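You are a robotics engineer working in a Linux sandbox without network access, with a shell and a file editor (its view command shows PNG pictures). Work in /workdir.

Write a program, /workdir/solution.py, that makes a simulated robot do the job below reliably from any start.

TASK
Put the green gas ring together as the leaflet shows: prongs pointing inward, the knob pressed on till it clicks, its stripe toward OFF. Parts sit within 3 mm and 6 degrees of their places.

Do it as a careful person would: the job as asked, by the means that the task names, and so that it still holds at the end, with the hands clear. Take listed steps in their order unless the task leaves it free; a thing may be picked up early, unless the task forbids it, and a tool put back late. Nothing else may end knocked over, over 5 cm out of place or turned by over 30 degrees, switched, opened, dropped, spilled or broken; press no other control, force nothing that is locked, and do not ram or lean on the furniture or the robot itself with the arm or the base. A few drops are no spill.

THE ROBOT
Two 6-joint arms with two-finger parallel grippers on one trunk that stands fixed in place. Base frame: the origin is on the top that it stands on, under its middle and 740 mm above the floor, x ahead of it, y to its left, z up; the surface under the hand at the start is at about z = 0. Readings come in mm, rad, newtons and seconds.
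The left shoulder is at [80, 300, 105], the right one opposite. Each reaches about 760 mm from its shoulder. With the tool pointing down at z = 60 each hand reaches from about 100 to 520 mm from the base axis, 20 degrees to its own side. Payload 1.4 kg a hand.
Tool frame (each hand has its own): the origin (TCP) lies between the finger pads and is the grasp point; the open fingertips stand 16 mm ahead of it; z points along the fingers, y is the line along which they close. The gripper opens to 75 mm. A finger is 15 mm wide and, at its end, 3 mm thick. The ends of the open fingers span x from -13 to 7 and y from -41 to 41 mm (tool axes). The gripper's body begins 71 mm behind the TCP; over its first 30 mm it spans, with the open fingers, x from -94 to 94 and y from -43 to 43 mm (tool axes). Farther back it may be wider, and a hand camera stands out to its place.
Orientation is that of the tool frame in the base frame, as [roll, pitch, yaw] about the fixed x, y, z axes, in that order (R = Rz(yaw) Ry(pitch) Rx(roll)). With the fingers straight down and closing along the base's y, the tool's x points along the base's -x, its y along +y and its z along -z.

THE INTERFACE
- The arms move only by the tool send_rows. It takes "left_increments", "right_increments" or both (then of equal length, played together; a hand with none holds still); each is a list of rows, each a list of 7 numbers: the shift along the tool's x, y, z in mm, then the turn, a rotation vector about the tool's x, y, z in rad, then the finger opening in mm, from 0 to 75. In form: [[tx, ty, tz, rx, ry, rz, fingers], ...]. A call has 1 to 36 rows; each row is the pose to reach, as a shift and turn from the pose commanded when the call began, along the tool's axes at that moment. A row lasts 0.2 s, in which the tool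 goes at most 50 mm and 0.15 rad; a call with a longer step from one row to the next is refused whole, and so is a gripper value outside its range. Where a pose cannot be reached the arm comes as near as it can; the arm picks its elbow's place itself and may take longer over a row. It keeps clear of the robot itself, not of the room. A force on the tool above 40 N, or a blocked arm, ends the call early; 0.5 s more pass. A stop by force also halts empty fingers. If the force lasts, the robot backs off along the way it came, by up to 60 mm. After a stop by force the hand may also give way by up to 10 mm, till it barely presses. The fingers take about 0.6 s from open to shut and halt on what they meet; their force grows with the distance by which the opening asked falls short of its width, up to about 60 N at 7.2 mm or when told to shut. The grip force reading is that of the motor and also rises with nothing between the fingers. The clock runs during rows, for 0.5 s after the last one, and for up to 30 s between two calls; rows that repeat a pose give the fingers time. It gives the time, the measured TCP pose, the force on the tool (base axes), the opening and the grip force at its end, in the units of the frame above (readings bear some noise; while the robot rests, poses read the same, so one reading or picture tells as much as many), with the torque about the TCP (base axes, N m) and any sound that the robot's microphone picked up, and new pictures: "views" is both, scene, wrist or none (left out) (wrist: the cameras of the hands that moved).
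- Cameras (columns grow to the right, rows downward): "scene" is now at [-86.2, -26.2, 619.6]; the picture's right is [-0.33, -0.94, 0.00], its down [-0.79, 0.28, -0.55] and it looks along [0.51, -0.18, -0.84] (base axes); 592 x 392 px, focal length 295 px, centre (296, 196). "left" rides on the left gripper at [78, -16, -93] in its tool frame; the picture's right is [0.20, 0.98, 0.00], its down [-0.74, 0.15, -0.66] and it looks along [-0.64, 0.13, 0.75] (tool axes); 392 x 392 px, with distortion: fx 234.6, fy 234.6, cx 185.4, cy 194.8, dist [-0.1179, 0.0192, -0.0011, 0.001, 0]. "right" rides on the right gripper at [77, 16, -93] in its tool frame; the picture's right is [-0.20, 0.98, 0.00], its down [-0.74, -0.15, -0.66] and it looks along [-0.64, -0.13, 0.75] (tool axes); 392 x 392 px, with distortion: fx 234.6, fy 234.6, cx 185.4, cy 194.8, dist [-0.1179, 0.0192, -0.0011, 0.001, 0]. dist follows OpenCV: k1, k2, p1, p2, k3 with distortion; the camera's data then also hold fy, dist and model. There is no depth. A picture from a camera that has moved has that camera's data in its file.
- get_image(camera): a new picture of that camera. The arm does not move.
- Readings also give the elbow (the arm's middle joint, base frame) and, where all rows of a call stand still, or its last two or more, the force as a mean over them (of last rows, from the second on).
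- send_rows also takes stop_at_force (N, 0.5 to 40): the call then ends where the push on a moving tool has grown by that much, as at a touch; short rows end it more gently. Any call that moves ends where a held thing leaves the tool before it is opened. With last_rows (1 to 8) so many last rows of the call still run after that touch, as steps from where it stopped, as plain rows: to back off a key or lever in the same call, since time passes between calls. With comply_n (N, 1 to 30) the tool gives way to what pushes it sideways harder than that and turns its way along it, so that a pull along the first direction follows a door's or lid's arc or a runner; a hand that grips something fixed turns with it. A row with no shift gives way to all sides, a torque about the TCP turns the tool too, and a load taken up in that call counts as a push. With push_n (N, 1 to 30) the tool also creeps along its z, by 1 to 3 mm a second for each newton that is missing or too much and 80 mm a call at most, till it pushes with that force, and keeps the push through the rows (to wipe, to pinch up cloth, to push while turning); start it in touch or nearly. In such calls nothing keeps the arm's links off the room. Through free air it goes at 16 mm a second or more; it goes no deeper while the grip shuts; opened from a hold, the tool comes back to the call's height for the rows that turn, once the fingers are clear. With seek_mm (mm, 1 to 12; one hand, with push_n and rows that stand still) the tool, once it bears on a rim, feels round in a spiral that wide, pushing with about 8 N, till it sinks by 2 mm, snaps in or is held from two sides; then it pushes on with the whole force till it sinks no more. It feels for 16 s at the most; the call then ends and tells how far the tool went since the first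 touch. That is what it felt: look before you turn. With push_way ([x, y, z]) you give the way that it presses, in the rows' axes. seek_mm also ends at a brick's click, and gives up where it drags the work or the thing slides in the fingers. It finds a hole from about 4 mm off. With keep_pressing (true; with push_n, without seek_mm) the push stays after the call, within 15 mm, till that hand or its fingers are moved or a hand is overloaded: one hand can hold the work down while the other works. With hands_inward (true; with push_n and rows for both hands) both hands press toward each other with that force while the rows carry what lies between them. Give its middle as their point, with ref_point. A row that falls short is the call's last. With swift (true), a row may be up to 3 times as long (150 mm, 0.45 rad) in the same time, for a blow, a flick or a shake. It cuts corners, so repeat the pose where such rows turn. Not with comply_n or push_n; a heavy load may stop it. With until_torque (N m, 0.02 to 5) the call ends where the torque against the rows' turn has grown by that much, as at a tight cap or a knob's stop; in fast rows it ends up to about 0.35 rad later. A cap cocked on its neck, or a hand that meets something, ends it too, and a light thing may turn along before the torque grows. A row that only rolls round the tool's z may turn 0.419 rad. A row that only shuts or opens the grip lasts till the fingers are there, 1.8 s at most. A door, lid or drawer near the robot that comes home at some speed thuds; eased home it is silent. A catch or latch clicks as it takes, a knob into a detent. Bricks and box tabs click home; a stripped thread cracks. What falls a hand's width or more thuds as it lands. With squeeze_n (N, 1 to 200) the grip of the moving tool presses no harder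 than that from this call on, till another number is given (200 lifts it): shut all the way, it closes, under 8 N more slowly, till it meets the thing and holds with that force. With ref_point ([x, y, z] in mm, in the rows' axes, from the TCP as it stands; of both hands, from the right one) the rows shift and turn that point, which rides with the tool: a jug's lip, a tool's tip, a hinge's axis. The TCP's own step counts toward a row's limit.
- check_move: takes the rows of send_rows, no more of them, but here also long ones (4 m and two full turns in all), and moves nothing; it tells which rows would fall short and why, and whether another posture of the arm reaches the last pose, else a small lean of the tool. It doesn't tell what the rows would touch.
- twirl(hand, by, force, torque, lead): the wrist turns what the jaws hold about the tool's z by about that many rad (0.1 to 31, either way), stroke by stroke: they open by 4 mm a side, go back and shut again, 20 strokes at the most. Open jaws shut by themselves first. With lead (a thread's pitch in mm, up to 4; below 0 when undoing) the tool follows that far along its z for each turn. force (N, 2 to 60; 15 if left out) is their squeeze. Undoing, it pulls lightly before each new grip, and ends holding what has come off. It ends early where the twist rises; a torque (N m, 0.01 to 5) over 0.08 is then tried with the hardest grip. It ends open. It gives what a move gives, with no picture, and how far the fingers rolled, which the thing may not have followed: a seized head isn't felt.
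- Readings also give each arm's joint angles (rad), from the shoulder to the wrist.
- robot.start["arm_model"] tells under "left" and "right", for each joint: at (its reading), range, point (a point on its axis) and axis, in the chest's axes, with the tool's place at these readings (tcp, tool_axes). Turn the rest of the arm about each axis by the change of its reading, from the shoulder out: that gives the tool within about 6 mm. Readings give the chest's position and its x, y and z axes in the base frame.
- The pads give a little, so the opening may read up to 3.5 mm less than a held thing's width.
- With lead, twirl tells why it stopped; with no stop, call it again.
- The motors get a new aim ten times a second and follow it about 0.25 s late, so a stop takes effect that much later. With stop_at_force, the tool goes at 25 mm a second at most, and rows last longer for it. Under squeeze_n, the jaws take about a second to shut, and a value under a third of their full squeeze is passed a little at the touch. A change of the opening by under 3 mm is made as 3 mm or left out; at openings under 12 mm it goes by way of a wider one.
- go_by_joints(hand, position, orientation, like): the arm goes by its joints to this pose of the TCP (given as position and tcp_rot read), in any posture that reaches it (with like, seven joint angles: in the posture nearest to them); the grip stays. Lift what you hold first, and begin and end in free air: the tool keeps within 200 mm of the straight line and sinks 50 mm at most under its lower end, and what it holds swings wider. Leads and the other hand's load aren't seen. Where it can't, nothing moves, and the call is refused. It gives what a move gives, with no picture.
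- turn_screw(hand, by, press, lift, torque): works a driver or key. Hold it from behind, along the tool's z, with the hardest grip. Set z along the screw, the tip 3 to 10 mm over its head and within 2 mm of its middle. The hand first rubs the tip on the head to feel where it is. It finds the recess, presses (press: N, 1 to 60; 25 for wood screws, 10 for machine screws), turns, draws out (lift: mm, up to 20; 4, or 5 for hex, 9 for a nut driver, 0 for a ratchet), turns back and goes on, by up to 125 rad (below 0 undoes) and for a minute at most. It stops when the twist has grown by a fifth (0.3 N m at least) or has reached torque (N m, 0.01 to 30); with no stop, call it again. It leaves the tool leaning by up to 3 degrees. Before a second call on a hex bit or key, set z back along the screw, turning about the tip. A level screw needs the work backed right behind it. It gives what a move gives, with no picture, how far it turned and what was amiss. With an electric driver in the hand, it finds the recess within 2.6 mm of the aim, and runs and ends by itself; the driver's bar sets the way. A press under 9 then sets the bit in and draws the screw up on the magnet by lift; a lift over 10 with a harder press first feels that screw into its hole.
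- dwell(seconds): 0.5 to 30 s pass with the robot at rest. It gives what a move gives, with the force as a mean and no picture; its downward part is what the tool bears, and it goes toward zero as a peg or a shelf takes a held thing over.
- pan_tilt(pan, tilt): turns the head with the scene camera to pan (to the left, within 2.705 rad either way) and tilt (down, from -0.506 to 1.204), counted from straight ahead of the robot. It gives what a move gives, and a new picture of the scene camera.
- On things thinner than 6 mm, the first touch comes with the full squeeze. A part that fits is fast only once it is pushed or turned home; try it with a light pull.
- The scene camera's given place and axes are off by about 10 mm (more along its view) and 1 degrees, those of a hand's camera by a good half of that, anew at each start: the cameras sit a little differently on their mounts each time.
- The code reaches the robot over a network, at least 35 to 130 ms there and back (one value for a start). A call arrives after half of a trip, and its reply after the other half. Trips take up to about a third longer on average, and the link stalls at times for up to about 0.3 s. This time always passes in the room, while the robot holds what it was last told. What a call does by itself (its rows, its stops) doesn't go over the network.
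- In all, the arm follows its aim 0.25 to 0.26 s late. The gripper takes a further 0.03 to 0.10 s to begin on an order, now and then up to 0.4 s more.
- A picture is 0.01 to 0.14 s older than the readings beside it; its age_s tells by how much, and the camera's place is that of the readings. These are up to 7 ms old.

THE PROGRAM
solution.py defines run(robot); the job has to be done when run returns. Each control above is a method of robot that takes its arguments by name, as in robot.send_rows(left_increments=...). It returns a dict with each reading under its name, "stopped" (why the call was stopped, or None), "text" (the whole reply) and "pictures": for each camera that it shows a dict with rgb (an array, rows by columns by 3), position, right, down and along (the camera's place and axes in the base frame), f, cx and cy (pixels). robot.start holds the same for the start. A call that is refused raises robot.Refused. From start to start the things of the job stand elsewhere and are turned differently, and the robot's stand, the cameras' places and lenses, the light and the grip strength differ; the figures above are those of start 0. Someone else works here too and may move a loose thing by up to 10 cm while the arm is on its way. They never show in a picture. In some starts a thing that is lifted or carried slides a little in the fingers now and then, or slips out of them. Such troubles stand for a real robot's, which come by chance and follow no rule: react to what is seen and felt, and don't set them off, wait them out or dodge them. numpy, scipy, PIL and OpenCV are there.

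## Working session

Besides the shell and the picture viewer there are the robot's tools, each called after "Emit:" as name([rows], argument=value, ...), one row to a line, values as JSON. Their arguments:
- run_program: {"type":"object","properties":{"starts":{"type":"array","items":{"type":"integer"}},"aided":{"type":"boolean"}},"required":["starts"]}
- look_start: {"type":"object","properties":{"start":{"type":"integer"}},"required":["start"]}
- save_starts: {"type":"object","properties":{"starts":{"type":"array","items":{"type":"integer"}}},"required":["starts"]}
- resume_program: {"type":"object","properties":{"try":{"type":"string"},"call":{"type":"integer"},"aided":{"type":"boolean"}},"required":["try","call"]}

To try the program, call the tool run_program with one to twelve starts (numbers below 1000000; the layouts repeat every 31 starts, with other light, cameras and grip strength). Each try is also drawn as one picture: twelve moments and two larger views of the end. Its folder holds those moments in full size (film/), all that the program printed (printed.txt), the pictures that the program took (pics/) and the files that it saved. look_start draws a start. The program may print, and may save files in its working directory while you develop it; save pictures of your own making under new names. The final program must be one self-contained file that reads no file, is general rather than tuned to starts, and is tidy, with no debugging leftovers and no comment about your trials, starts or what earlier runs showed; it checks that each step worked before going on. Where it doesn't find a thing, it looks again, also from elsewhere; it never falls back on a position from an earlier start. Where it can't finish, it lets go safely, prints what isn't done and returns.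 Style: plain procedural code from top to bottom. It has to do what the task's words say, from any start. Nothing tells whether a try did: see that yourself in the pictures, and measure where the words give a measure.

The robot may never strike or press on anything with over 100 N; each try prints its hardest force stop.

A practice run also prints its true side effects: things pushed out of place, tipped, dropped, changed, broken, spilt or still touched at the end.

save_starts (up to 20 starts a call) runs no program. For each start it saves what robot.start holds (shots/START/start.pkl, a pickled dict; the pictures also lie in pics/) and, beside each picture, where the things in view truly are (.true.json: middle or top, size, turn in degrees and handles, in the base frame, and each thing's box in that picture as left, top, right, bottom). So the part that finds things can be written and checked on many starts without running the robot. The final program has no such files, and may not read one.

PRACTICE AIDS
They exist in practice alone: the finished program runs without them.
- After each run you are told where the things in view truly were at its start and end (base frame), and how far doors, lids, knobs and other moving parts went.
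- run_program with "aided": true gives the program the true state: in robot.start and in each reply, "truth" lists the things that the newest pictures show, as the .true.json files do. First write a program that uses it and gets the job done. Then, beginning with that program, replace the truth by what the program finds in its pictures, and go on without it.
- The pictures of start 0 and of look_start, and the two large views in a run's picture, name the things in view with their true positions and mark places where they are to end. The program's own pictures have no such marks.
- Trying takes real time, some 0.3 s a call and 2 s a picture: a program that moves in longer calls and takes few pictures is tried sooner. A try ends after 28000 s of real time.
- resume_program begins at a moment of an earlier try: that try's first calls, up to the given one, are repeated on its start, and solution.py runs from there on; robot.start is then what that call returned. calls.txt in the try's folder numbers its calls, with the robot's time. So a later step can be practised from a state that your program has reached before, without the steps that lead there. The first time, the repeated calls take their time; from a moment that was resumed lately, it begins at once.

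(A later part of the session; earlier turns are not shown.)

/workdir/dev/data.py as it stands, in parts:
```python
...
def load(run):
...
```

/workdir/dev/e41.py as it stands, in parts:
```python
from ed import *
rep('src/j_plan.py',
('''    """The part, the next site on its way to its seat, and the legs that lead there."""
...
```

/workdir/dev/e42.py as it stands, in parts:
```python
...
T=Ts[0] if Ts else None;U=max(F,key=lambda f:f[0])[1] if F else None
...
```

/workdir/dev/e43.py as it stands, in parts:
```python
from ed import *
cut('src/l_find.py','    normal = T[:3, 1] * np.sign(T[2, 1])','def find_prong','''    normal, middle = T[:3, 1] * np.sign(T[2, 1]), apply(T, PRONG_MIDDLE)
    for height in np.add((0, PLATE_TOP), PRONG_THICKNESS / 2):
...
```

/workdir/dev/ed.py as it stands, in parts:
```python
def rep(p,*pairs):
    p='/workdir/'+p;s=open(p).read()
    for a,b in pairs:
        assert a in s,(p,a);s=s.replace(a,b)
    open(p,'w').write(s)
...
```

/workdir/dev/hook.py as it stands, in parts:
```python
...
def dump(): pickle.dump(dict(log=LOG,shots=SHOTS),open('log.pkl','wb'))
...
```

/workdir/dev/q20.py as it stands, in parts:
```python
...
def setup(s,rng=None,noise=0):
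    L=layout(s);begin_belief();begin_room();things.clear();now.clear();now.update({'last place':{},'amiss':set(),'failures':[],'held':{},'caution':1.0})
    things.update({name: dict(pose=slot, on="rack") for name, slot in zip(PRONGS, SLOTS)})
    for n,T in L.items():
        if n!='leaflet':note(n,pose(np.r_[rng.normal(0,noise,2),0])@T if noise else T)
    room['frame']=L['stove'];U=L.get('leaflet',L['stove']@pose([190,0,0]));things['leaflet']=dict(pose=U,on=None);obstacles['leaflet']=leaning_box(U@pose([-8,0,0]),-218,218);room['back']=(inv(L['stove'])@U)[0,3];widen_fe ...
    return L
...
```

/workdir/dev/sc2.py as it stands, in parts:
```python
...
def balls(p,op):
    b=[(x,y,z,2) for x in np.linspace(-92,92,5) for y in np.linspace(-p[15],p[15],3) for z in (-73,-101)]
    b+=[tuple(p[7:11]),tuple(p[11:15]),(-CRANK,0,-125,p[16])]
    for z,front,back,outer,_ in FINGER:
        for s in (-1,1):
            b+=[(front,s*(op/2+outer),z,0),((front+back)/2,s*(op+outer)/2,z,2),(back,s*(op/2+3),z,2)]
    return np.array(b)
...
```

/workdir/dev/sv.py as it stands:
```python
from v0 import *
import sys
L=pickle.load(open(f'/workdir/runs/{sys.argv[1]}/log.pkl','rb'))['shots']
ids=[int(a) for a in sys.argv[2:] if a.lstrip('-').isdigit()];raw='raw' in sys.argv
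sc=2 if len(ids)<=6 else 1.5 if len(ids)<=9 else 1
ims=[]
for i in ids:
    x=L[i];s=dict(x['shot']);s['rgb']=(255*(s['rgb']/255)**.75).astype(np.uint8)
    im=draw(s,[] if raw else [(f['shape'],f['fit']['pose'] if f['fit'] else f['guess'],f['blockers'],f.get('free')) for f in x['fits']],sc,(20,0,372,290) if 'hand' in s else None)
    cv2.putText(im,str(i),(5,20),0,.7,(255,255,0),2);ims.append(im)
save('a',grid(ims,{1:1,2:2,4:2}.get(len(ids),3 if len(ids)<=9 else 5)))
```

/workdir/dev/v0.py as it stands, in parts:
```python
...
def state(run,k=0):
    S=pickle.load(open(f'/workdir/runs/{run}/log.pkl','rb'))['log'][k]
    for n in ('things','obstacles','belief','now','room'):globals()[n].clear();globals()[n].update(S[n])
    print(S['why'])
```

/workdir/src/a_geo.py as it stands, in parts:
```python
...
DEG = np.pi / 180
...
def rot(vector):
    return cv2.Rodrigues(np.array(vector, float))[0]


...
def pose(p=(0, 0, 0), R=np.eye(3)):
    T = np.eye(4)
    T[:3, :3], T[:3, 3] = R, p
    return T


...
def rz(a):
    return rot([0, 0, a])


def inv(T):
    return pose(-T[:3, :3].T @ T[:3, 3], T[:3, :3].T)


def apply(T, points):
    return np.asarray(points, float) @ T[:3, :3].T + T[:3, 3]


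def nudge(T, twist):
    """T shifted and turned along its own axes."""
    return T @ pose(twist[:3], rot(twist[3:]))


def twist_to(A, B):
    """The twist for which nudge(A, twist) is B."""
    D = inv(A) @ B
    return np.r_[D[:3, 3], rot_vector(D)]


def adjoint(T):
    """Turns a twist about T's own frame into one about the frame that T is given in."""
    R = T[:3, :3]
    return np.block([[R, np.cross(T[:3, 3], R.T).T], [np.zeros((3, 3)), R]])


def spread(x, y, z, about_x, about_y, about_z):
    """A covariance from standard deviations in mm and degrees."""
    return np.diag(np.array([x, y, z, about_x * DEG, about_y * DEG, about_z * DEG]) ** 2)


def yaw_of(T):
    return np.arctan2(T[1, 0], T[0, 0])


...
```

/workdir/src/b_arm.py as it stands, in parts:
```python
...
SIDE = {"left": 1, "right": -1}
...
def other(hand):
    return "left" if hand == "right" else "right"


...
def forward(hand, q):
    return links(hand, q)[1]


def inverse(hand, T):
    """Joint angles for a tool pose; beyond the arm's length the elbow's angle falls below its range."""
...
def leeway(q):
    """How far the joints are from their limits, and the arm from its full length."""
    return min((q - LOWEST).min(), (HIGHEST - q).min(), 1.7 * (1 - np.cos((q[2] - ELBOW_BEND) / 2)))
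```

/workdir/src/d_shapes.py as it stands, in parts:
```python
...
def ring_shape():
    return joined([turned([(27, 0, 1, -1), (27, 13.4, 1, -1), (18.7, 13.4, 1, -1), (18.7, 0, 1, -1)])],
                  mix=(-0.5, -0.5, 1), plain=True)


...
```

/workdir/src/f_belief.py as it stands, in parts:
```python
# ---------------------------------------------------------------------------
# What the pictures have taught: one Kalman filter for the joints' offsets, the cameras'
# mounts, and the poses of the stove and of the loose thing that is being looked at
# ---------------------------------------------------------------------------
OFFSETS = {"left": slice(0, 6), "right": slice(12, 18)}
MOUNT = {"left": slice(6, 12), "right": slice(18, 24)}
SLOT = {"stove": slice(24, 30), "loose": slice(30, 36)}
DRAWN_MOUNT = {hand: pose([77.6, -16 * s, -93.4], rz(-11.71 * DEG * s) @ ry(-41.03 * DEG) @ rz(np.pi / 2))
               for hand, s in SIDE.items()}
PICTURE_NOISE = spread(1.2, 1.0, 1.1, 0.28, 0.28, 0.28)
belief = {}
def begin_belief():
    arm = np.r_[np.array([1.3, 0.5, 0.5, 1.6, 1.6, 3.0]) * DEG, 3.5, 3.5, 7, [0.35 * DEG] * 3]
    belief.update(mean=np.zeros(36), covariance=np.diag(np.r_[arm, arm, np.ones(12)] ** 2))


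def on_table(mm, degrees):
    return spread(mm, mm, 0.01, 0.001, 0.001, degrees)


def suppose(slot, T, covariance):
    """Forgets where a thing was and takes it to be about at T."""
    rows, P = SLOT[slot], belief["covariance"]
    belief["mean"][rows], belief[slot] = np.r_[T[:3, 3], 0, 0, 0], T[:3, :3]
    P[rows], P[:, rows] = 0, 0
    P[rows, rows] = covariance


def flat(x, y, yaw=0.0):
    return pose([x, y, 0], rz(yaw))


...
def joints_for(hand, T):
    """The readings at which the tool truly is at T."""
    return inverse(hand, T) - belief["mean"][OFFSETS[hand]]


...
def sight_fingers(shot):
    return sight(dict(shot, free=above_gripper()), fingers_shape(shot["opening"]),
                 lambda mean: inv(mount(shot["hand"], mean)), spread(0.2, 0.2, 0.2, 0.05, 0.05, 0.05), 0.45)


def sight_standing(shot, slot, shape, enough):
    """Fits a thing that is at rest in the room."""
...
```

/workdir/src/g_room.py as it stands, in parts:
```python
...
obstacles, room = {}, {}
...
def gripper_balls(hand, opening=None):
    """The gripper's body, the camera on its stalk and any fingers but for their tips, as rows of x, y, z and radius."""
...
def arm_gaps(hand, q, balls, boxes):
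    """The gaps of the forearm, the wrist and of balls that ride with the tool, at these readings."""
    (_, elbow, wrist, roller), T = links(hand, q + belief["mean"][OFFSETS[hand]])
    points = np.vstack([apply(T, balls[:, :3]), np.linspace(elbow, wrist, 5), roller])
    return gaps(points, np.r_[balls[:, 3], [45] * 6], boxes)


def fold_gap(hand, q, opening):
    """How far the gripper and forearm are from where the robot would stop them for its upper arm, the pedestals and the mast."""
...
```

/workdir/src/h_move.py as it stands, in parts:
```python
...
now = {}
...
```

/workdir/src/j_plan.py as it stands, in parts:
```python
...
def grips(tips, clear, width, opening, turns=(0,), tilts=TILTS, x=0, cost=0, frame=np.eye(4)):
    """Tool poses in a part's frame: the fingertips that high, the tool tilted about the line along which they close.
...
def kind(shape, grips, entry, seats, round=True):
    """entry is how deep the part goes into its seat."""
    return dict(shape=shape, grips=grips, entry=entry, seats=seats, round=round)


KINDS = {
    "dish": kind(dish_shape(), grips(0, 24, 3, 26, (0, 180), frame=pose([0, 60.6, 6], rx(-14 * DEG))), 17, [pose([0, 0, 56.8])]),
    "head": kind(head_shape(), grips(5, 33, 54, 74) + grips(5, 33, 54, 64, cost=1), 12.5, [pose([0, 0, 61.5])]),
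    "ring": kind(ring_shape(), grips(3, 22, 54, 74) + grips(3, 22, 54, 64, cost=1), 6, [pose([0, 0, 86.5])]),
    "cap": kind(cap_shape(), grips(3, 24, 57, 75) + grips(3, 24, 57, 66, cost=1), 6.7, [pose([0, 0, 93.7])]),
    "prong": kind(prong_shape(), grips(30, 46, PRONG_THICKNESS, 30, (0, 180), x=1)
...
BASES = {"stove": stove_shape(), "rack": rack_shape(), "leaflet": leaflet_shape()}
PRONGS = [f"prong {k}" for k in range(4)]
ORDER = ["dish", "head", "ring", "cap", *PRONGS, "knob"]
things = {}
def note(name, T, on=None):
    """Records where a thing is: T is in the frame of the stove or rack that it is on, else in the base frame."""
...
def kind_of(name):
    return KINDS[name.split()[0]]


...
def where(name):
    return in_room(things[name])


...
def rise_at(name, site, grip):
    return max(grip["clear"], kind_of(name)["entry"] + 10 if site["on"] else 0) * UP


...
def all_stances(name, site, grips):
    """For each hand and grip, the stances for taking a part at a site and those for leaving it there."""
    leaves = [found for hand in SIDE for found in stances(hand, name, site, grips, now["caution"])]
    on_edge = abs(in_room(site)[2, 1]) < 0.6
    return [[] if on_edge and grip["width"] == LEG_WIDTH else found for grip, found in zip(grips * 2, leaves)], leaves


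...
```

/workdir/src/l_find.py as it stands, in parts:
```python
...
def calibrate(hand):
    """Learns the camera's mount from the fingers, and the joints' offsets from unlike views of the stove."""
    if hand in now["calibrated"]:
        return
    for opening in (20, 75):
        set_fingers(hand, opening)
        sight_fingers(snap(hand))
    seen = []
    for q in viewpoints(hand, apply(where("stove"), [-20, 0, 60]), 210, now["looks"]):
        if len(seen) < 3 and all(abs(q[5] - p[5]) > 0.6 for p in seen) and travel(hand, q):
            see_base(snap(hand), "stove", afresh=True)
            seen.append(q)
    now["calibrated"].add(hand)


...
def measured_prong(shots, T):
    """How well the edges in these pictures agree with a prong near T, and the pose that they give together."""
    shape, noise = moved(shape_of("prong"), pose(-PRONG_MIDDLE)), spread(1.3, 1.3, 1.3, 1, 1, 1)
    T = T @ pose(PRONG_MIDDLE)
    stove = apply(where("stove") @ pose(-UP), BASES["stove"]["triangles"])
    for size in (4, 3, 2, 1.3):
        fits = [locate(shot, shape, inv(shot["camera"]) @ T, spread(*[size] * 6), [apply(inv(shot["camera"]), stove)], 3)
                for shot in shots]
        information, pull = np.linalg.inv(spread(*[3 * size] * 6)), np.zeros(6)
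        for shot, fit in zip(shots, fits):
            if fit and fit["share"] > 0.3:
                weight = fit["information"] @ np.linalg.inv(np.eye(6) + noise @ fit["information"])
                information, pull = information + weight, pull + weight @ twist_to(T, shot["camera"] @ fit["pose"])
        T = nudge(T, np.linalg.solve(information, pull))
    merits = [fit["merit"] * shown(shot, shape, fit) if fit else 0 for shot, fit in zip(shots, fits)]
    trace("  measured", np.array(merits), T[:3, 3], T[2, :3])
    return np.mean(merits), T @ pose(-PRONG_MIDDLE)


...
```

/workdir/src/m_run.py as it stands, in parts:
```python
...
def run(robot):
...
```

```bash
cd /workdir/dev; export OMP_NUM_THREADS=1 OPENBLAS_NUM_THREADS=1; cat > q48a.py <<'E'
from v0 import *
import os
OUT={}
n0=len(BASES['stove']['triangles'])
for d in sorted(glob.glob('/workdir/runs/03[01]_*')+glob.glob('/workdir/runs/02[78]_*')):
    if not os.path.exists(d+'/log.pkl'):continue
    P=pickle.load(open(d+'/log.pkl','rb'));S=P['log'][-1];tr=None;obs=[]
    for x in P['shots']:
        for t in x.get('truth') or []:
            if 'drip dish' in t['name'] and abs(t['centre'][2]-66)<2:tr=t
        if 'hand' not in x['shot']:continue
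        best={}
        for f in x['fits']:
            if f['fit'] is None:continue
            tri=f['shape']['triangles']
            k='fingers' if len(f['shape']['edges'])==692 else 'stove' if len(tri)>=n0 and np.allclose(tri[:n0],BASES['stove']['triangles']) else None
            if k and (k not in best or f['fit']['share']>best[k]['share']+.06):best[k]=dict(f['fit'],k=k,hand=x['shot']['hand'],q=x['shot']['joints'],t=x['t'],guess=f['guess'],C=f['C'])
        obs+=[b for b in best.values() if b['share']>(0.3 if b['k']=='stove' else .45)]
    if tr is None or not obs:continue
    OUT[d[-12:]]=dict(obs=obs,true=np.array(tr['centre']))
pickle.dump(OUT,open('stove_obs.pkl','wb'));print(len(OUT),[len(o['obs']) for o in OUT.values()])
E
python3 q48a.py
cat > q48.py <<'E'
from v0 import *
import sys
D=pickle.load(open('stove_obs.pkl','rb'))
def replay(run,sd_q,sd_base,sd_tool,mean_q=np.zeros(6)):
    arm=np.r_[np.array(sd_q)*DEG,3.5,3.5,7,[.35*DEG]*3,sd_base,sd_tool];n=len(arm)
    o0=next(o for o in run['obs'] if o['k']=='stove');T0=o0['C']@o0['guess']
    m=np.zeros(2*n+3);m[:6]=m[n:n+6]=np.array(mean_q)*DEG;P=np.diag(np.r_[arm,arm,14,14,2*DEG]**2+1e-12)
    def ex(o,m):
        a=m[:n] if o['hand']=='left' else m[n:2*n];M=nudge(DRAWN_MOUNT[o['hand']],a[6:12])
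        if o['k']=='fingers':return inv(M)
        S=pose(T0[:3,3]+[m[-3],m[-2],0],rz(m[-1])@T0[:3,:3])
        return inv(pose(a[12:15],rot(a[15:18]))@nudge(forward(o['hand'],o['q']+a[:6]),a[18:24])@M)@S
    out=[];seen={'left':0,'right':0}
    for o in run['obs']:
        g=ex(o,m);H=np.array([twist_to(g,ex(o,m+1e-4*e))/1e-4 if P[i,i]>1e-10 else np.zeros(6) for i,e in enumerate(np.eye(len(m)))]).T
        if o['k']=='fingers':N=spread(.2,.2,.2,.05,.05,.05)
        else:A=adjoint(inv(g));N=A@PICTURE_NOISE@A.T
        C=H@P@H.T+N;r=twist_to(g,o['pose'])
        gain=o['information']@np.linalg.inv(np.eye(6)+C@o['information'])
        if o['k']=='stove':
            out.append((seen[o['hand']],seen[other(o['hand'])]>0,r@np.linalg.solve(C,r),np.linalg.slogdet(C)[1],*r));seen[o['hand']]+=1
        m=m+P@H.T@np.linalg.solve(C,r);P=P-P@H.T@gain@H@P;P=(P+P.T)/2
    return np.array(out,float),run['true'][:2]-T0[:2,3]-m[-3:-1]
Z=[0]*6;Q=[1.3,.5,.5,1.6,1.6,3]
V={'A':(Q,Z,Z),'B':(Q,[7,7,0,0,0,0],Z),'C':([1.3,1.3,1.3,1.6,1.6,3],Z,Z),'D':(Q,Z,[7,7,3,0,0,0]),
 'E':([.5,.5,.5,.5,.5,2],Z,[3,3,3,2*DEG,2*DEG,2*DEG]),'F':(Q,[7,7,3,0,0,0],[5,5,3,DEG,DEG,DEG]),'G':([1.3,1.3,1.3,2,2,3],[7,7,0,0,0,0],Z)}
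for k in sys.argv[1:]:
    R=[replay(r,*V[k]) for r in D.values()];A=np.vstack([r[0] for r in R]);ab=np.array([r[1] for r in R])
    f2=A[(A[:,0]==0)&(A[:,1]>0)];f1=A[(A[:,0]==0)&(A[:,1]==0)];e=A[(A[:,0]>0)&(A[:,0]<4)];l=A[A[:,0]>=4]
    print(k,'abs',ab.std(0),'nll',round((np.minimum(A[:,2],60)+A[:,3]).mean(),2),'| maha first',np.sqrt(f1[:,2]).mean().round(1),'2nd arm',np.sqrt(np.percentile(f2[:,2],[50,90,100])),'early',np.sqrt(np.percentile(e[:,2],[50,90,100])),'late',np.sqrt(np.percentile(l[:,2],[50,90,99])),'rms late',l[:,4:7].std(0))
E
(python3 q48.py A B C & python3 q48.py D E F G; wait)
```

```text
48 [49, 66, 63, 70, 21, 92, 61, 43, 96, 84, 78, 55, 21, 169, 72, 73, 63, 52, 21, 75, 71, 63, 71, 134, 58, 34, 57, 52, 53, 43, 70, 21, 67, 64, 46, 65, 73, 88, 87, 72, 61, 76, 134, 38, 77, 65, 53, 76]
A abs [6.93 4.56] nll -26.59 | maha first 2.4 2nd arm [2.08 3.05 3.82] early [ 1.33  2.46 39.31] late [1.48 2.53 3.72] rms late [1.08 1.15 0.92]
B abs [5.59 4.78] nll -26.59 | maha first 2.3 2nd arm [1.72 2.54 3.27] early [ 1.31  2.36 39.3 ] late [1.47 2.51 3.74] rms late [1.07 1.13 0.92]
C abs [7.02 4.79] nll -26.51 | maha first 2.2 2nd arm [1.9  2.9  5.98] early [ 1.32  2.44 37.7 ] late [1.47 2.49 3.74] rms late [1.05 1.21 0.94]
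D abs [6.77 4.55] nll -26.38 | maha first 2.2 2nd arm [1.82 2.59 2.88] early [ 1.26  2.15 37.16] late [1.41 2.4  3.73] rms late [1.13 1.05 0.92]
E abs [6.43 3.87] nll -25.81 | maha first 2.0 2nd arm [2.44 3.5  4.58] early [ 2.09  4.56 37.28] late [1.43 2.43 4.12] rms late [1.19 1.09 0.93]
F abs [5.66 4.61] nll -26.23 | maha first 1.9 2nd arm [1.49 2.22 2.47] early [ 1.21  2.08 35.28] late [1.38 2.39 3.71] rms late [1.21 1.06 0.92]
G abs [5.66 4.62] nll -26.51 | maha first 1.9 2nd arm [1.48 2.15 2.25] early [ 1.28  2.31 37.65] late [1.47 2.48 3.74] rms late [1.03 1.22 0.94]
```

```bash
cd /workdir; export OMP_NUM_THREADS=1 OPENBLAS_NUM_THREADS=1; grep -c "SETBACK lost sight of the stove" runs/0{26,27,28,29,30,31}_*/trace.txt | grep -v ":0"; cat dev/ed.py; grep -n 'OFFSETS\|belief\["' src/*.py | cut -c1-170
```

```text
runs/026_start19/trace.txt:1
runs/026_start32/trace.txt:1
runs/026_start47/trace.txt:1
runs/027_start6/trace.txt:1
runs/028_start118/trace.txt:1
runs/028_start94/trace.txt:1
runs/031_start175/trace.txt:6
def rep(p,*pairs):
    p='/workdir/'+p;s=open(p).read()
    for a,b in pairs:
        assert a in s,(p,a);s=s.replace(a,b)
    open(p,'w').write(s)
def cut(p,a,b,new):
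    p='/workdir/'+p;s=open(p).read();i=s.index(a);j=s.index(b,i) if b else len(s)
    open(p,'w').write(s[:i]+new+s[j:])
src/f_belief.py:6:OFFSETS = {"left": slice(0, 6), "right": slice(12, 18)}
src/f_belief.py:27:    rows, P = SLOT[slot], belief["covariance"]
src/f_belief.py:28:    belief["mean"][rows], belief[slot] = np.r_[T[:3, 3], 0, 0, 0], T[:3, :3]
src/f_belief.py:38:    state = (belief["mean"] if mean is None else mean)[SLOT[slot]]
src/f_belief.py:43:    return nudge(DRAWN_MOUNT[hand], (belief["mean"] if mean is None else mean)[MOUNT[hand]])
src/f_belief.py:47:    return forward(hand, q + (belief["mean"] if mean is None else mean)[OFFSETS[hand]])
src/f_belief.py:52:    return inverse(hand, T) - belief["mean"][OFFSETS[hand]]
src/f_belief.py:61:    mean, P = belief["mean"], belief["covariance"]
src/f_belief.py:72:    belief["mean"] = mean + P @ H.T @ np.linalg.solve(C, twist_to(guess, fit["pose"]))
src/f_belief.py:75:    belief["covariance"] = (P + P.T) / 2
src/f_belief.py:89:    A = adjoint(inv(expected(belief["mean"])))
src/g_room.py:78:    (_, elbow, wrist, roller), T = links(hand, q + belief["mean"][OFFSETS[hand]])grep: runs/029_*/trace.txt: No such file or directory
```

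```bash
cd /workdir; for r in 026_start19 026_start32 026_start47 027_start6 028_start118 028_start94; do echo == $r; grep -B3 "SETBACK lost sight of the stove" runs/$r/trace.txt | cut -c1-150; done
```

```text
== 026_start19
118 #20    held knob 0.80 0.81
123 #21    true [-0.6  1.8 16.9] [ 1.1  1.8 -1.7] 2 -92.00 10.20
123 #21    fit 4160 0.06 0.06 226 [-0.76  1.65 -0.33  0.17  0.1   0.05]
123 #21 SETBACK lost sight of the stove
== 026_start32
8 #-1 FIND stove
24 #7 SETBACK lost sight of the stove
== 026_start47
61 #9    fit 692 0.89 0.89 221 [-0.44  0.1   0.64  0.02 -0.14 -0.05]
65 #10    fit 4160 0.65 0.62 307 [15.39  0.03 -4.1   3.25  0.67 -0.94]
73 #11    fit 4160 0.07 0.07 343 [ 2.22 -0.41  1.81 -0.02 -0.34 -0.01]
73 #11 SETBACK lost sight of the stove
== 027_start6
61 #9    fit 692 0.90 0.90 225 [-0.19 -0.01  0.27  0.    0.04  0.02]
69 #10    fit 4160 0.65 0.64 319 [ 3.52 -5.78 -3.64 -0.15  1.66  1.94]
72 #11    fit 4160 0.08 0.08 278 [ 0.01 -1.08 -0.3  -0.12  0.09  0.14]
72 #11 SETBACK lost sight of the stove
== 028_start118
8 #-1 FIND stove
24 #7 SETBACK lost sight of the stove
== 028_start94
8 #-1 FIND stove
24 #7 SETBACK lost sight of the stove
```

```bash
cd /workdir/dev; export OMP_NUM_THREADS=1 OPENBLAS_NUM_THREADS=1; cat > e1.py <<'E'
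from ed import *
rep('src/f_belief.py',
("one Kalman filter for the joints' offsets, the cameras'\n# mounts, and the poses of the stove and of the loose thing that is being looked at",
 "one Kalman filter for the joints' offsets, the cameras' mounts,\n# the poses of the stove and of the loose thing that is being looked at, and a level shift of each arm"),
('''SLOT = {"stove": slice(24, 30), "loose": slice(30, 36)}
''','''SLOT = {"stove": slice(24, 30), "loose": slice(30, 36)}
SHIFT = {"left": slice(36, 38), "right": slice(38, 40)}
'''),
('''    arm = np.r_[np.array([1.3, 0.5, 0.5, 1.6, 1.6, 3.0]) * DEG, 3.5, 3.5, 7, [0.35 * DEG] * 3]
    belief.update(mean=np.zeros(36), covariance=np.diag(np.r_[arm, arm, np.ones(12)] ** 2))
''','''    belief.update(mean=np.zeros(40), covariance=np.eye(40))
    for hand in SIDE:
        restart(MOUNT[hand], 0, spread(3.5, 3.5, 7, 0.35, 0.35, 0.35))
        forget_arm(hand)


def restart(rows, mean, covariance):
    P = belief["covariance"]
    P[rows], P[:, rows] = 0, 0
    belief["mean"][rows], P[rows, rows] = mean, covariance


def forget_arm(hand):
    restart(OFFSETS[hand], 0, np.diag(np.array([1.3, 0.7, 0.7, 2, 2, 3]) * DEG) ** 2)
    restart(SHIFT[hand], 0, np.diag([7, 7]) ** 2)
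'''),
('''    rows, P = SLOT[slot], belief["covariance"]
    belief["mean"][rows], belief[slot] = np.r_[T[:3, 3], 0, 0, 0], T[:3, :3]
    P[rows], P[:, rows] = 0, 0
    P[rows, rows] = covariance
''','''    belief[slot] = T[:3, :3]
    restart(SLOT[slot], np.r_[T[:3, 3], 0, 0, 0], covariance)
'''),
('''    return forward(hand, q + (belief["mean"] if mean is None else mean)[OFFSETS[hand]])
''','''    mean = belief["mean"] if mean is None else mean
    return flat(*mean[SHIFT[hand]]) @ forward(hand, q + mean[OFFSETS[hand]])
'''),
('''    return inverse(hand, T) - belief["mean"][OFFSETS[hand]]''','''    return inverse(hand, flat(*-belief["mean"][SHIFT[hand]]) @ T) - belief["mean"][OFFSETS[hand]]'''),
('''    return pose([x, y, 0], rz(yaw))''','''    return pose([x, y, 0], rz(yaw) if yaw else np.eye(3))'''))
rep('src/g_room.py',('''    points = np.vstack([apply(T, balls[:, :3]), np.linspace(elbow, wrist, 5), roller])
''','''    points = np.vstack([apply(T, balls[:, :3]), np.linspace(elbow, wrist, 5), roller]) + [*belief["mean"][SHIFT[hand]], 0]
'''))
rep('src/l_find.py',('''        return
    for opening in (20, 75):''','''        return
    forget_arm(hand)
    for opening in (20, 75):'''))
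rep('dev/v0.py',("    print(S['why'])","""    if len(belief['mean'])==36:
        P=np.eye(40)*1e-6;P[:36,:36]=belief['covariance'];belief.update(mean=np.r_[belief['mean'],0,0,0,0],covariance=P)
    print(S['why'])"""))
E
python3 e1.py; sed -i 's/    return pose(\[x, y, 0\], rz(yaw) if yaw else np.eye(3))/    return pose([x, y, 0], rz(yaw))/' ../src/f_belief.py
cat > q49.py <<'E'
from v0 import *
import v0,os,sys
n0=len(BASES['stove']['triangles'])
for d in sorted(glob.glob('/workdir/runs/03[01]_*'))[int(sys.argv[1])::2]:
    P=pickle.load(open(d+'/log.pkl','rb'));begin_belief();things.clear();now.update(held={});seen={'left':0,'right':0};out=[];first=True
    for x in P['shots']:
        if 'hand' not in x['shot'] or not x['fits']:continue
        f=x['fits'][0];tri=f['shape']['triangles'];s=dict(x['shot']);h=s['hand']
        if len(f['shape']['edges'])==692:sight_fingers(s);continue
        if not(len(tri)>=n0 and np.allclose(tri[:n0],BASES['stove']['triangles'])) or seen[h]>=3:continue
        if first:T=f['C']@f['guess'];suppose('stove',flat(*T[:2,3],yaw_of(T)),on_table(14,2));first=False
        s['free']=np.unpackbits(f['free'])[:s['free'].size].reshape(s['free'].shape)>0
        fit=sight_standing(s,'stove',f['shape'],.4);seen[h]+=1
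        out.append('%s %.2f/%s'%(h[0],max(k['fit']['share'] for k in x['fits'] if k['fit'] and len(k['shape']['edges'])==len(f['shape']['edges'])),fit and '%.2f'%fit['share']))
    print(d[-3:],*out,belief['mean'][36:].round(1))
E
(python3 q49.py 0 & python3 q49.py 1; wait) | sort
```

```text
125 l 0.64/0.65 l 0.66/0.66 l 0.65/0.65 [2.9 6.5 0.  0. ]
131 r 0.66/0.66 r 0.58/0.59 r 0.61/0.61 l 0.73/0.73 l 0.67/0.68 l 0.74/0.74 [ 0.1 -2.2  6.1  3.6]
134 l 0.66/0.66 l 0.63/0.62 l 0.67/0.67 r 0.64/0.64 r 0.73/0.73 r 0.69/0.69 [-0.1 -3.2  1.3  0.9]
137 l 0.68/0.68 l 0.65/0.65 l 0.71/0.71 r 0.67/0.67 r 0.56/0.60 r 0.63/0.63 [ 7.6 -4.  -7.  -1.8]
140 l 0.64/0.64 l 0.67/0.68 l 0.55/0.55 [0.6 4.6 0.  0. ]
142 l 0.64/0.64 l 0.69/0.69 l 0.62/0.62 [-4.3  0.1  0.   0. ]
143 l 0.71/0.71 l 0.65/0.65 l 0.64/0.64 [-4.3 -0.5  0.   0. ]
144 l 0.68/0.69 l 0.67/0.67 l 0.68/0.68 r 0.42/0.55 r 0.58/0.67 r 0.71/0.72 [-11.8  -5.    8.9   3. ]
149 l 0.67/0.67 l 0.63/0.63 l 0.61/0.61 [-2.4  0.9  0.   0. ]
151 l 0.61/0.61 l 0.62/0.62 l 0.69/0.69 r 0.72/0.73 r 0.56/0.57 r 0.67/0.67 [-2.  -2.4  0.1  3.8]
152 l 0.63/0.63 l 0.61/0.61 l 0.60/0.60 r 0.62/0.62 r 0.64/0.63 r 0.70/0.70 [0.1 1.2 0.5 4.3]
154 l 0.68/0.69 l 0.60/0.60 l 0.65/0.65 r 0.68/0.68 r 0.71/0.71 r 0.55/0.55 [ 9.1  0.4 -4.7 -1.1]
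157 l 0.64/0.64 l 0.53/0.52 l 0.58/0.58 r 0.71/0.71 r 0.66/0.66 r 0.71/0.71 [5.4 1.5 2.2 2.2]
158 l 0.59/0.59 l 0.63/0.63 l 0.64/0.64 r 0.61/0.62 r 0.66/0.67 r 0.70/0.71 [-1.2 -3.3 -0.1  3.5]
159 l 0.66/0.67 l 0.69/0.69 l 0.74/0.73 r 0.63/0.63 r 0.70/0.70 r 0.67/0.67 [ 5.5 -0.1 -2.2 -0.5]
163 l 0.64/0.64 l 0.55/0.56 l 0.65/0.65 r 0.60/0.60 r 0.64/0.64 r 0.68/0.68 [ 4.6 -4.1  0.1  6.5]
167 l 0.67/0.67 l 0.61/0.61 l 0.76/0.76 r 0.67/0.67 r 0.74/0.74 r 0.61/0.61 [-4.8 -3.   1.9  4.9]
172 r 0.70/0.70 r 0.65/0.65 r 0.71/0.71 [0.  0.  2.1 1.9]
173 l 0.66/0.66 l 0.68/0.68 l 0.53/0.53 [2.5 1.8 0.  0. ]
175 l 0.61/0.63 l 0.55/0.56 l 0.61/0.60 r 0.41/0.51 r 0.37/0.51 r 0.43/0.57 [-10.1  -2.5  11.3   5.1]
176 l 0.69/0.69 l 0.67/0.67 l 0.69/0.69 r 0.69/0.69 r 0.71/0.71 r 0.63/0.63 [ 4.7  0.4 -2.8  2.1]
177 r 0.65/0.65 r 0.64/0.64 r 0.70/0.70 l 0.67/0.67 l 0.68/0.68 l 0.61/0.62 [ 4.1 -2.2 -3.7 -0.6]
179 l 0.66/0.66 l 0.62/0.61 l 0.71/0.71 r 0.62/0.62 [-2.1  3.2  0.9  0.2]
181 r 0.69/0.69 r 0.65/0.65 r 0.69/0.69 l 0.63/0.63 l 0.58/0.58 l 0.67/0.67 [-4.   0.8  8.2  1.4]
```

```bash
cd /workdir; grep -n "SETBACK\|LEG\|FIND\|FOUND\|spot\|no reach" runs/031_start175/trace.txt | sed -n 20,80p | cut -c1-220; ls runs/031_start175; cat dev/q20.py; ls shots | sort -n | tr '\n' ' '
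```

```text
46:308 #43   no reach left [0.6, -0.6, 1.97, 1.5, 1.57, 0.0] 19 left hand would fall short: row 18, 19 (row 18: the arm would meet the other arm; short by 7.0 mm and 0.035 rad; no clear posture reaches the last pose from
47:308 #43   no reach left [0.6, -0.6, 1.97, 1.5, 1.57, 0.0] 20 left hand would fall short: row 18, 19, 20 (row 18: the arm would meet the other arm; short by 7.0 mm and 0.035 rad; no clear posture reaches the last pose 
48:308 #43   no reach left [0.6, -0.6, 1.97, 1.5, 1.57, 0.0] 19 left hand would fall short: row 18, 19 (row 18: the arm would meet the other arm; short by 15.0 mm and 0.07 rad; no clear posture reaches the last pose from
51:364 #52 FOUND stove st 302,176 le 479,196 ra 258,-20 kn 369,6 ca 80,-79 di 384,384 ri -15,225 he 154,429
52:364 #52 FIND knob
53:367 #53   spot knob knob 0.65
54:367 #53 FOUND knob [374.   1.] 141
56:379 #54 LEG dish left 1.78 8 3 stove [0. 0.]
103:435 #64 LEG head left 2.07 8 54 stove [0. 0.]
151:493 #73 FIND ring
152:501 #74   spot ring ring 0.66
153:501 #74 FOUND ring [ 10. 215.] 0
154:501 #74 SETBACK lost sight of the ring
155:515 #74 FIND ring
161:538 #77 SETBACK lost sight of the stove
162:543 #77 FIND stove
165:609 #86 FOUND stove st 303,175 le 479,196 ra 258,-20 kn 374,1 ca 80,-79
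166:609 #86 FIND ring
173:641 #90 SETBACK lost sight of the stove
174:644 #90 FIND stove
177:714 #99 FOUND stove st 300,171 le 479,196 ra 258,-20 kn 374,1 ca 80,-79
178:714 #99 FIND ring
183:734 #102 SETBACK lost sight of the stove
184:734 #102 FIND stove
calls.txt
film
film.png
log.pkl
pics
printed.txt
solution.py
trace.txt
from v0 import *
from lay import layout
import sys
def setup(s,rng=None,noise=0):
    L=layout(s);begin_belief();begin_room();things.clear();now.clear();now.update({'last place':{},'amiss':set(),'failures':[],'held':{},'caution':1.0})
    things.update({name: dict(pose=slot, on="rack") for name, slot in zip(PRONGS, SLOTS)})
    for n,T in L.items():
        if n!='leaflet':note(n,pose(np.r_[rng.normal(0,noise,2),0])@T if noise else T)
    room['frame']=L['stove'];U=L.get('leaflet',L['stove']@pose([190,0,0]));things['leaflet']=dict(pose=U,on=None);obstacles['leaflet']=leaning_box(U@pose([-8,0,0]),-218,218);room['back']=(inv(L['stove'])@U)[0,3];widen_fence()
    return L
if __name__=='__main__':
  for s in range(int(sys.argv[1]),31,2):
    setup(s);txt=[];t0=time.time()
    for n in ORDER:
        if n not in things:txt.append(n+'?');continue
        t=''
        for it in range(5):
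            if n in PRONGS and sum(map(seated,PRONGS))>int(n[-1]):break
            if n not in PRONGS and seated(n):break
            try:m,site,lg=plan_prong() if n in PRONGS else plan_part(n)
            except Setback:
                t+='FAIL'
                if n not in PRONGS:note(n,kind_of(n)['seats'][0],'stove')
                break
            g=lg[0]['grip'];t+='%s%+d(%.0f)'%(lg[0]['hand'][0],round(-np.arcsin(g['pose'][2,0])/DEG),lg[0]['cost']);note(m,site['pose'],site['on'])
        txt.append(n[0]+':'+t)
    print(s,' '.join(txt),'%.0fs'%(time.time()-t0),flush=True)
0 1 2 3 4 5 6 7 8 9 10 11 12 13 14 15 16 17 18 19 20 21 22 23 24 25 26 27 28 29 30 31 32 33 
```

```bash
cd /workdir/dev; export OMP_NUM_THREADS=1 OPENBLAS_NUM_THREADS=1; cat > q50.py <<'E'
from v0 import *
state('031_start175',3)
P=pickle.load(open('/workdir/runs/031_start175/log.pkl','rb'))
x=P['shots'][74];print([ (t['name'],t['centre']) for t in x['truth'] if 'ring' in t['name']], x['shot']['joints'])
print(belief['mean'][:6]/DEG, where('ring')[:3,3], [k for k in obstacles])
hand='left';T=where('ring');rows=[]
boxes=[b for n,b in obstacles.items() if n!='ring'];names=[n for n in obstacles if n!='ring']
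for g in KINDS['ring']['grips'][:12]:
    best=None
    for turn in np.arange(0,360,6)*DEG:
        hold=T@pose(R=rz(turn))@g['pose'];q=joints_for(hand,hold);ab=joints_for(hand,pose(rise_at('ring',things['ring'],g))@hold)
        lw=min(leeway(q),leeway(ab));fold=min(fold_gap(hand,q,g['opening']),fold_gap(hand,ab,g['opening']))
        gp=arm_gaps(hand,q,gripper_balls(hand,g['opening']),boxes)
        sc=min(lw*300,fold+3,gp.min())
        if best is None or sc>best[0]:best=(sc,round(turn/DEG),lw,fold,gp.min(),names[gp.argmin()],q)
    print(round(-np.arcsin(g['pose'][2,0])/DEG),best)
E
python3 q50.py 2>&1 | sed 's/np.float64//g' | cut -c1-220; python3 sv.py 031_start175 74 2 raw
```

```text
lost sight of the ring
[('gas ring body', [276.0, 165.0, 37.0]), ('brass flame ring', [-9.0, 212.0, 7.0]), ('gas ring knob', [355.0, -7.0, 14.0])] [ 2.47 -0.25  2.2   1.45  1.61  0.28]
[ 0.29 -0.19 -1.02 -3.1   3.69 -0.99] [ 10.03 215.36   0.  ] ['table', 'mast', "mast's foot", 'left', 'right', 'stove', 'leaflet', 'wall', ('right side', 'low'), ('right side', 'tall'), ('left side', 'low'), ('left side'
0 ((-12.635424295636568), 192, (0.3525610233772136), (-15.590576339965999), (-12.635424295636568), 'left', array([ 2.35, -0.5 ,  2.64,  1.08,  1.51, -0.56]))
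8 ((-18.525439065582063), 198, (0.36022970876867166), (-15.611496760791091), (-18.525439065582063), 'left', array([ 2.21, -0.66,  2.69,  1.07,  1.43, -0.59]))
16 ((-17.887203022393294), 198, (0.32461087448173487), (-20.887203022393294), (-12.06079745829814), 'left', array([ 2.05, -0.81,  2.73,  1.1 ,  1.31, -0.73]))
23 ((-23.417179695069372), 192, (0.2933215823658326), (-26.417179695069372), (-10.348099070361627), 'left', array([ 1.84, -0.88,  2.75,  1.16,  1.15, -1.03]))
29 ((-25.411758770872577), 186, (0.21638195781598668), (-28.411758770872577), (-20.245660075454623), 'left', array([ 1.61, -0.84,  2.75,  1.23,  1.01, -1.39]))
34 ((-25.053937346468835), 186, (0.1556370762268875), (-28.053937346468835), (-22.82656770791158), 'left', array([ 1.42, -0.79,  2.76,  1.28,  0.91, -1.61]))
39 ((-26.861930476406627), 186, (0.09040346161450818), (-29.861930476406627), (-23.316347368229913), 'left', array([ 1.24, -0.7 ,  2.76,  1.34,  0.85, -1.84]))
-10 ((-9.291010002600594), 186, (0.32539850428582584), (-12.291010002600594), (-1.9566511892213043), 'left', array([ 2.49, -0.32,  2.59,  1.1 ,  1.6 , -0.51]))
-19 ((-6.432982351937611), 180, (0.2970234699501866), (-9.43298235193761), (5.198968398303045), 'left', array([ 2.62, -0.16,  2.54,  1.13,  1.67, -0.48]))
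-27 ((-4.883409697287476), 174, (0.2725459211068024), (-7.883409697287476), (9.222299189164293), 'left', array([ 2.73, -0.02,  2.51,  1.15,  1.73, -0.44]))
-34 ((-4.993949954382572), 174, (0.2454335587220955), (-7.993949954382572), (8.847785896204737), 'left', array([ 2.77,  0.12,  2.46,  1.18,  1.76, -0.38]))
-39 ((-0.9989475983278098), 210, (0.16361817538252144), (-3.9989475983278098), (8.326688473556743), 'table', array([ 2.41,  0.32,  2.29,  1.28,  1.64, -0.14]))
```

View /workdir/v/a.png

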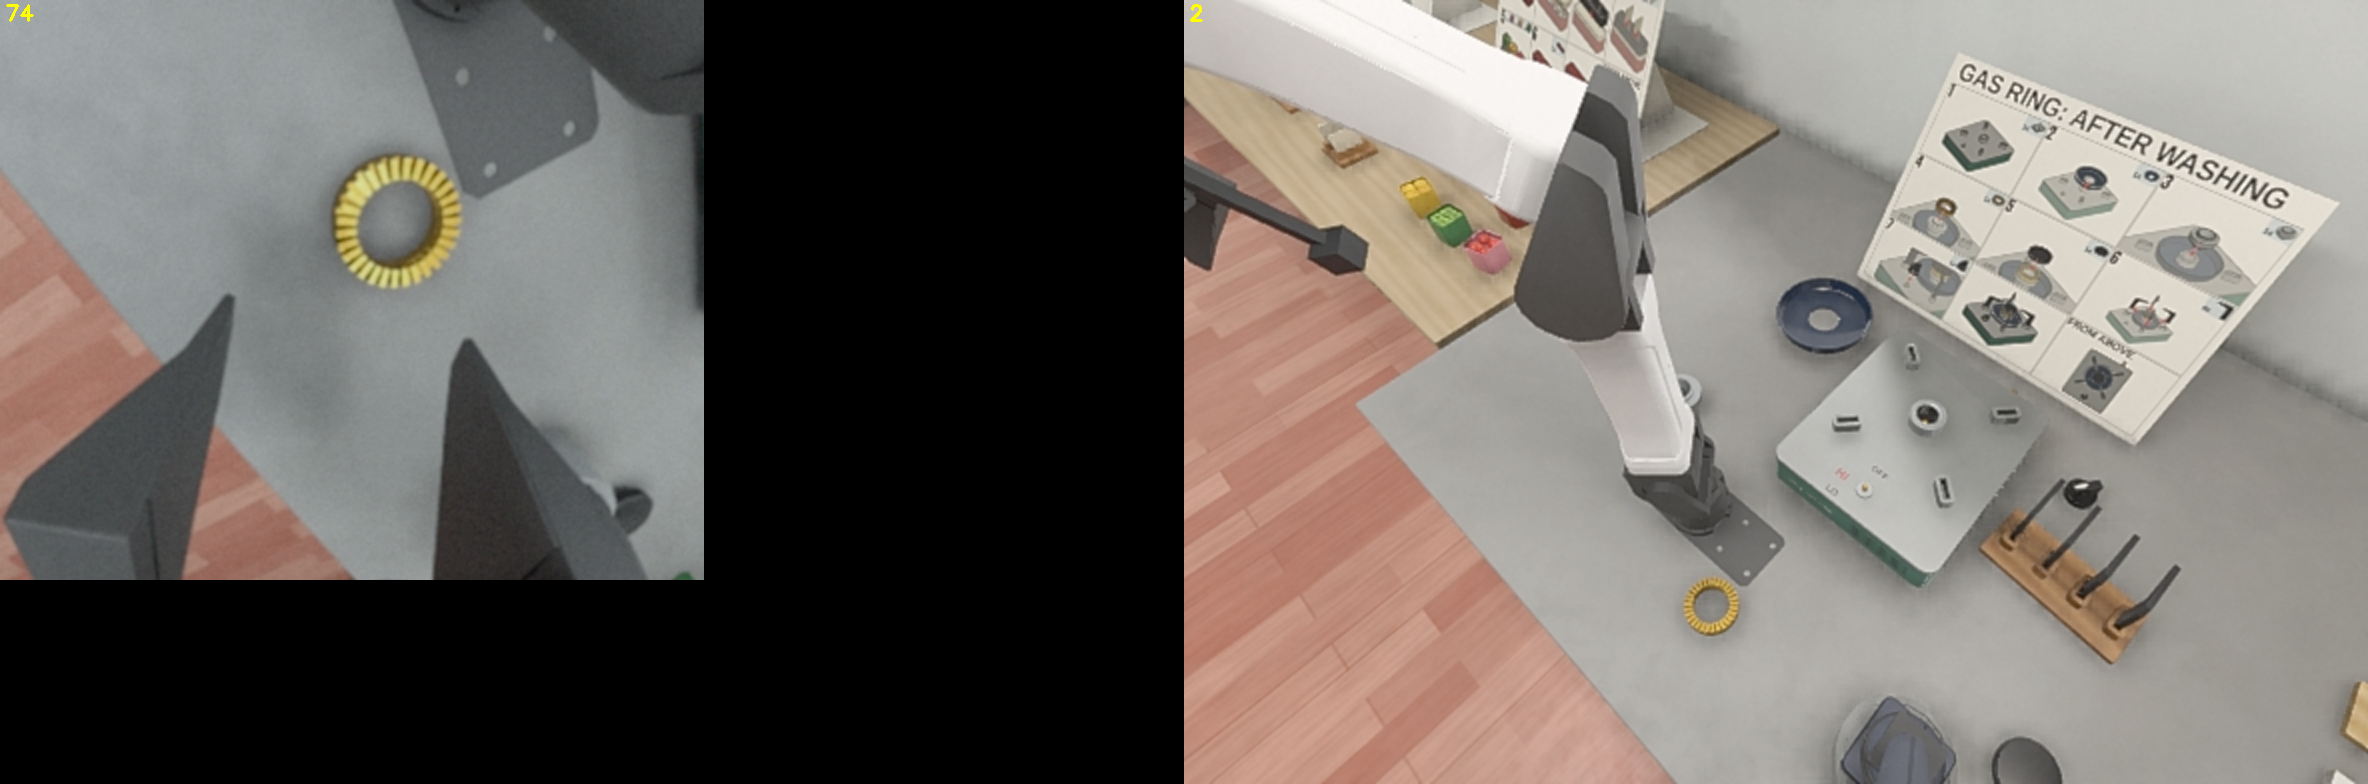

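```bash
cd /workdir/dev; export OMP_NUM_THREADS=1 OPENBLAS_NUM_THREADS=1; cat > q51.py <<'E'
from q20 import *
rng=np.random.default_rng(1)
for s in range(int(sys.argv[1]),31,2):
    out=[]
    for n in ('dish','head','ring','cap','knob'):
        L=setup(s)
        if n not in things:continue
        for m in ORDER[:ORDER.index(n)]:
            note(m,kind_of(m)['seats'][int(m[-1]) if m in PRONGS else 0],'stove')
        T=where(n);cs=[]
        for d in ((0,0),(12,0),(-12,0),(0,12),(0,-12)):
            note(n,pose([*d,0])@T)
            takes=all_stances(n,things[n],kind_of(n)['grips'])[0]
            c=min([f[0][0]+g['cost'] for f,g in zip(takes,kind_of(n)['grips']*2) if f],default=99);cs.append(c)
            if d==(0,0) and c<2:break
        if max(cs)>5:out.append('%s %s %s'%(n,T[:2,3].round(),np.round(cs,1)))
    if out:print(s,*out,flush=True)
E
(python3 q51.py 0 & python3 q51.py 1; wait) | sort -n
```

```text
7 ring [ 42. 167.] [2.5 2.  2.4 5.1 1.8]
16 knob [519. 211.] [99 99 99 99 99]
26 knob [ 702. -248.] [ 7.1 99.   4.1  9.2  5.7]
```

```bash
cd /workdir/dev; export OMP_NUM_THREADS=1 OPENBLAS_NUM_THREADS=1; cat > q52.py <<'E'
from q20 import *
def show(n):
    G=kind_of(n)['grips'];takes=all_stances(n,things[n],G)[0]
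    print(where(n)[:2,3],[(h[0],round(-np.arcsin(g['pose'][2,0])/DEG),g['opening'],round(f[0][1]/DEG),round(f[0][0]+g['cost'],1)) for f,(h,g) in zip(takes,product(SIDE,G)) if f])
setup(20);show('ring');print(where('stove')[:2,3])
state('031_start175',3);print(now['caution'],belief['mean'][12:18]);show('ring');now['caution']=1
for p in ((10,215),(0,213),(-9,212)):
    note('ring',flat(*p));show('ring')
E
python3 q52.py | sed 's/np.float64//g'; cat lay.py
```

```text
[ -9. 212.] [('l', -10, 74, 204, (3.3)), ('l', -19, 74, 204, (3.1)), ('l', -27, 74, 192, (3.1)), ('l', -34, 74, 204, (3.6)), ('l', -39, 74, 240, (3.9)), ('l', -10, 64, 204, (3.7)), ('l', -19, 64, 204, (4.1)), ('l', -27, 64, 192, (3.8)), ('l', -34, 64, 204, (4.6)), ('l', -39, 64, 240, (4.9))]
[284. 165.]
lost sight of the ring
0.5 [0. 0. 0. 0. 0. 0.]
[ 10.03 215.36] [('l', -39, 74, 204, (21.1)), ('l', -39, 64, 204, (22.1))]
[ 10. 215.] []
[  0. 213.] [('l', -34, 74, 216, (10.9)), ('l', -39, 74, 216, (7.2)), ('l', -34, 64, 216, (11.9)), ('l', -39, 64, 216, (8.1))]
[ -9. 212.] [('l', -27, 74, 168, (5.2)), ('l', -34, 74, 216, (4.8)), ('l', -39, 74, 216, (4.5)), ('l', -27, 64, 168, (6.2)), ('l', -34, 64, 216, (5.8)), ('l', -39, 64, 216, (5.5))]
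from v0 import *
import json,sys
NM={'gas ring body':'stove','enamel drip dish':'dish','burner head':'head','brass flame ring':'ring','burner cap':'cap','gas ring knob':'knob','support rack':'rack'}
def truths(s):
    out=[]
    for f in glob.glob(f'/workdir/shots/{s}/**/*.true.json',recursive=True):
        j=json.load(open(f));out+=j['things'] if isinstance(j,dict) else j
    return out
def layout(s):
    L={};tr=truths(s)
    for t in tr:
        if t['name'] in NM: L[NM[t['name']]]=flat(*t['centre'][:2],(t['yaw']+90)*DEG)
    L['stove']=L['stove']@pose([8,0,0])
    if 'rack' not in L:
        P=[t for t in tr if 'prong' in t['name']];c=np.unique([t['centre'] for t in P],axis=0).mean(0)
        L['rack']=flat(*c[:2],(P[0]['yaw']+180)*DEG)@pose([-20,0,0])
    for t in tr:
        if t['name']=='leaflet':
            T=flat(*t['centre'][:2],(t['yaw']+90)*DEG)@pose([-96,0,0])
            if abs(apply(inv(L['stove']),T[:3,3])[1])<250:L['leaflet']=T
    return L
if __name__=='__main__':
  def looks_free(p,r):return True
  import v0;v0.looks_free=looks_free
  for s in map(int,sys.argv[1:]):
    L=layout(s);begin_belief();begin_room();things.clear();t0=time.time()
    for n,T in L.items():
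        if n!='leaflet':note(n,T)
    obstacles['leaflet']=box(L.get('leaflet',L['stove']@pose([140,0,0]))@pose(R=ry(LEAFLET_LEAN)),[0,-210,-50],[100,210,297])
    for k in range(4):note(f'prong {k}',SLOTS[k],'rack')
    txt=[];todo=[f'prong {k}' for k in range(4)]
    for n in ['dish','head','ring','cap']+['prong']*4+['knob']:
        if n=='prong':n,goal=next_prong(todo);todo.remove(n)
        else:goal=free_seats(n)[0]
        if n not in things:continue
        t=''
        for it in range(4):
            site,lg=plan(n,goal)
            if not lg:t+='FAIL';note(n,goal['pose'],'stove');break
            g=lg[0]['grip'];t+='%s%+d%s(%.0f)'%(lg[0]['hand'][0],-np.arcsin(g['pose'][2,0])/DEG,'' if g['opening']==kind_of(n)['grips'][0]['opening'] else '*',lg[0]['cost']-5);note(n,site['pose'],site['on'])
            if site is goal:break
            t+='>'
        txt.append(n[0]+':'+t)
    print(s,' '.join(txt),'%.0fs'%(time.time()-t0),flush=True)
```

```bash
cd /workdir/dev; export OMP_NUM_THREADS=1 OPENBLAS_NUM_THREADS=1; cat > e2.py <<'E'
from ed import *
rep('src/j_plan.py',('''    "ring": kind(ring_shape(), grips(3, 22, 54, 74) + grips(3, 22, 54, 64, cost=1), 6, [pose([0, 0, 86.5])]),''',
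'''    "ring": kind(ring_shape(), grips(3, 22, 54, 74) + grips(3, 22, 54, 64, cost=1)
                 + grips(7, 20, 8.3, 24, (0, 180), (0, 15, -15, -27), cost=6, frame=pose([0, 22.6, 0])), 6, [pose([0, 0, 86.5])]),'''))
E
python3 e2.py; python3 q52.py | sed 's/np.float64//g'
```

```text
[ -9. 212.] [('l', -10, 74, 204, (3.3)), ('l', -19, 74, 204, (3.1)), ('l', -27, 74, 192, (3.1)), ('l', -34, 74, 204, (3.6)), ('l', -39, 74, 240, (3.9)), ('l', -10, 64, 204, (3.7)), ('l', -19, 64, 204, (4.1)), ('l', -27, 64, 192, (3.8)), ('l', -34, 64, 204, (4.6)), ('l', -39, 64, 240, (4.9)), ('l', 0, 24, 204, (7.1)), ('l', 15, 24, 156, (7.9)), ('l', -15, 24, 192, (7.3)), ('l', -27, 24, 192, (7.9)), ('l', 0, 24, 108, (7.2)), ('l', 15, 24, 144, (7.5)), ('l', -15, 24, 108, (7.3)), ('l', -27, 24, 84, (8.4)), ('r', 15, 24, 204, (13.0))]
[284. 165.]
lost sight of the ring
0.5 [0. 0. 0. 0. 0. 0.]
[ 10.03 215.36] [('l', -39, 74, 204, (21.1)), ('l', -39, 64, 204, (22.1)), ('l', 0, 24, 144, (10.9)), ('l', -15, 24, 192, (12.1)), ('l', -27, 24, 192, (10.7)), ('l', 0, 24, 96, (8.6)), ('l', -15, 24, 84, (8.0)), ('l', -27, 24, 120, (9.1)), ('r', 0, 24, 216, (52.7)), ('r', 15, 24, 120, (10.9))]
[ 10. 215.] [('l', 0, 24, 144, (18.0)), ('l', -27, 24, 192, (14.2)), ('l', 0, 24, 96, (9.5)), ('l', -15, 24, 84, (8.2)), ('l', -27, 24, 108, (9.5)), ('r', 0, 24, 216, (57.4)), ('r', 15, 24, 120, (11.6))]
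[  0. 213.] [('l', -34, 74, 216, (10.9)), ('l', -39, 74, 216, (7.2)), ('l', -34, 64, 216, (11.9)), ('l', -39, 64, 216, (8.1)), ('l', 0, 24, 156, (8.4)), ('l', 15, 24, 120, (12.0)), ('l', -15, 24, 180, (8.7)), ('l', -27, 24, 180, (9.0)), ('l', 0, 24, 96, (7.9)), ('l', 15, 24, 120, (10.7)), ('l', -15, 24, 72, (7.7)), ('l', -27, 24, 120, (8.8)), ('r', 15, 24, 156, (11.4))]
[ -9. 212.] [('l', -27, 74, 168, (5.2)), ('l', -34, 74, 216, (4.8)), ('l', -39, 74, 216, (4.5)), ('l', -27, 64, 168, (6.2)), ('l', -34, 64, 216, (5.8)), ('l', -39, 64, 216, (5.5)), ('l', 0, 24, 180, (7.6)), ('l', 15, 24, 168, (8.9)), ('l', -15, 24, 168, (7.8)), ('l', -27, 24, 168, (8.3)), ('l', 0, 24, 96, (7.4)), ('l', 15, 24, 120, (8.4)), ('l', -15, 24, 72, (7.4)), ('l', -27, 24, 120, (8.5)), ('r', 15, 24, 168, (12.9))]
```

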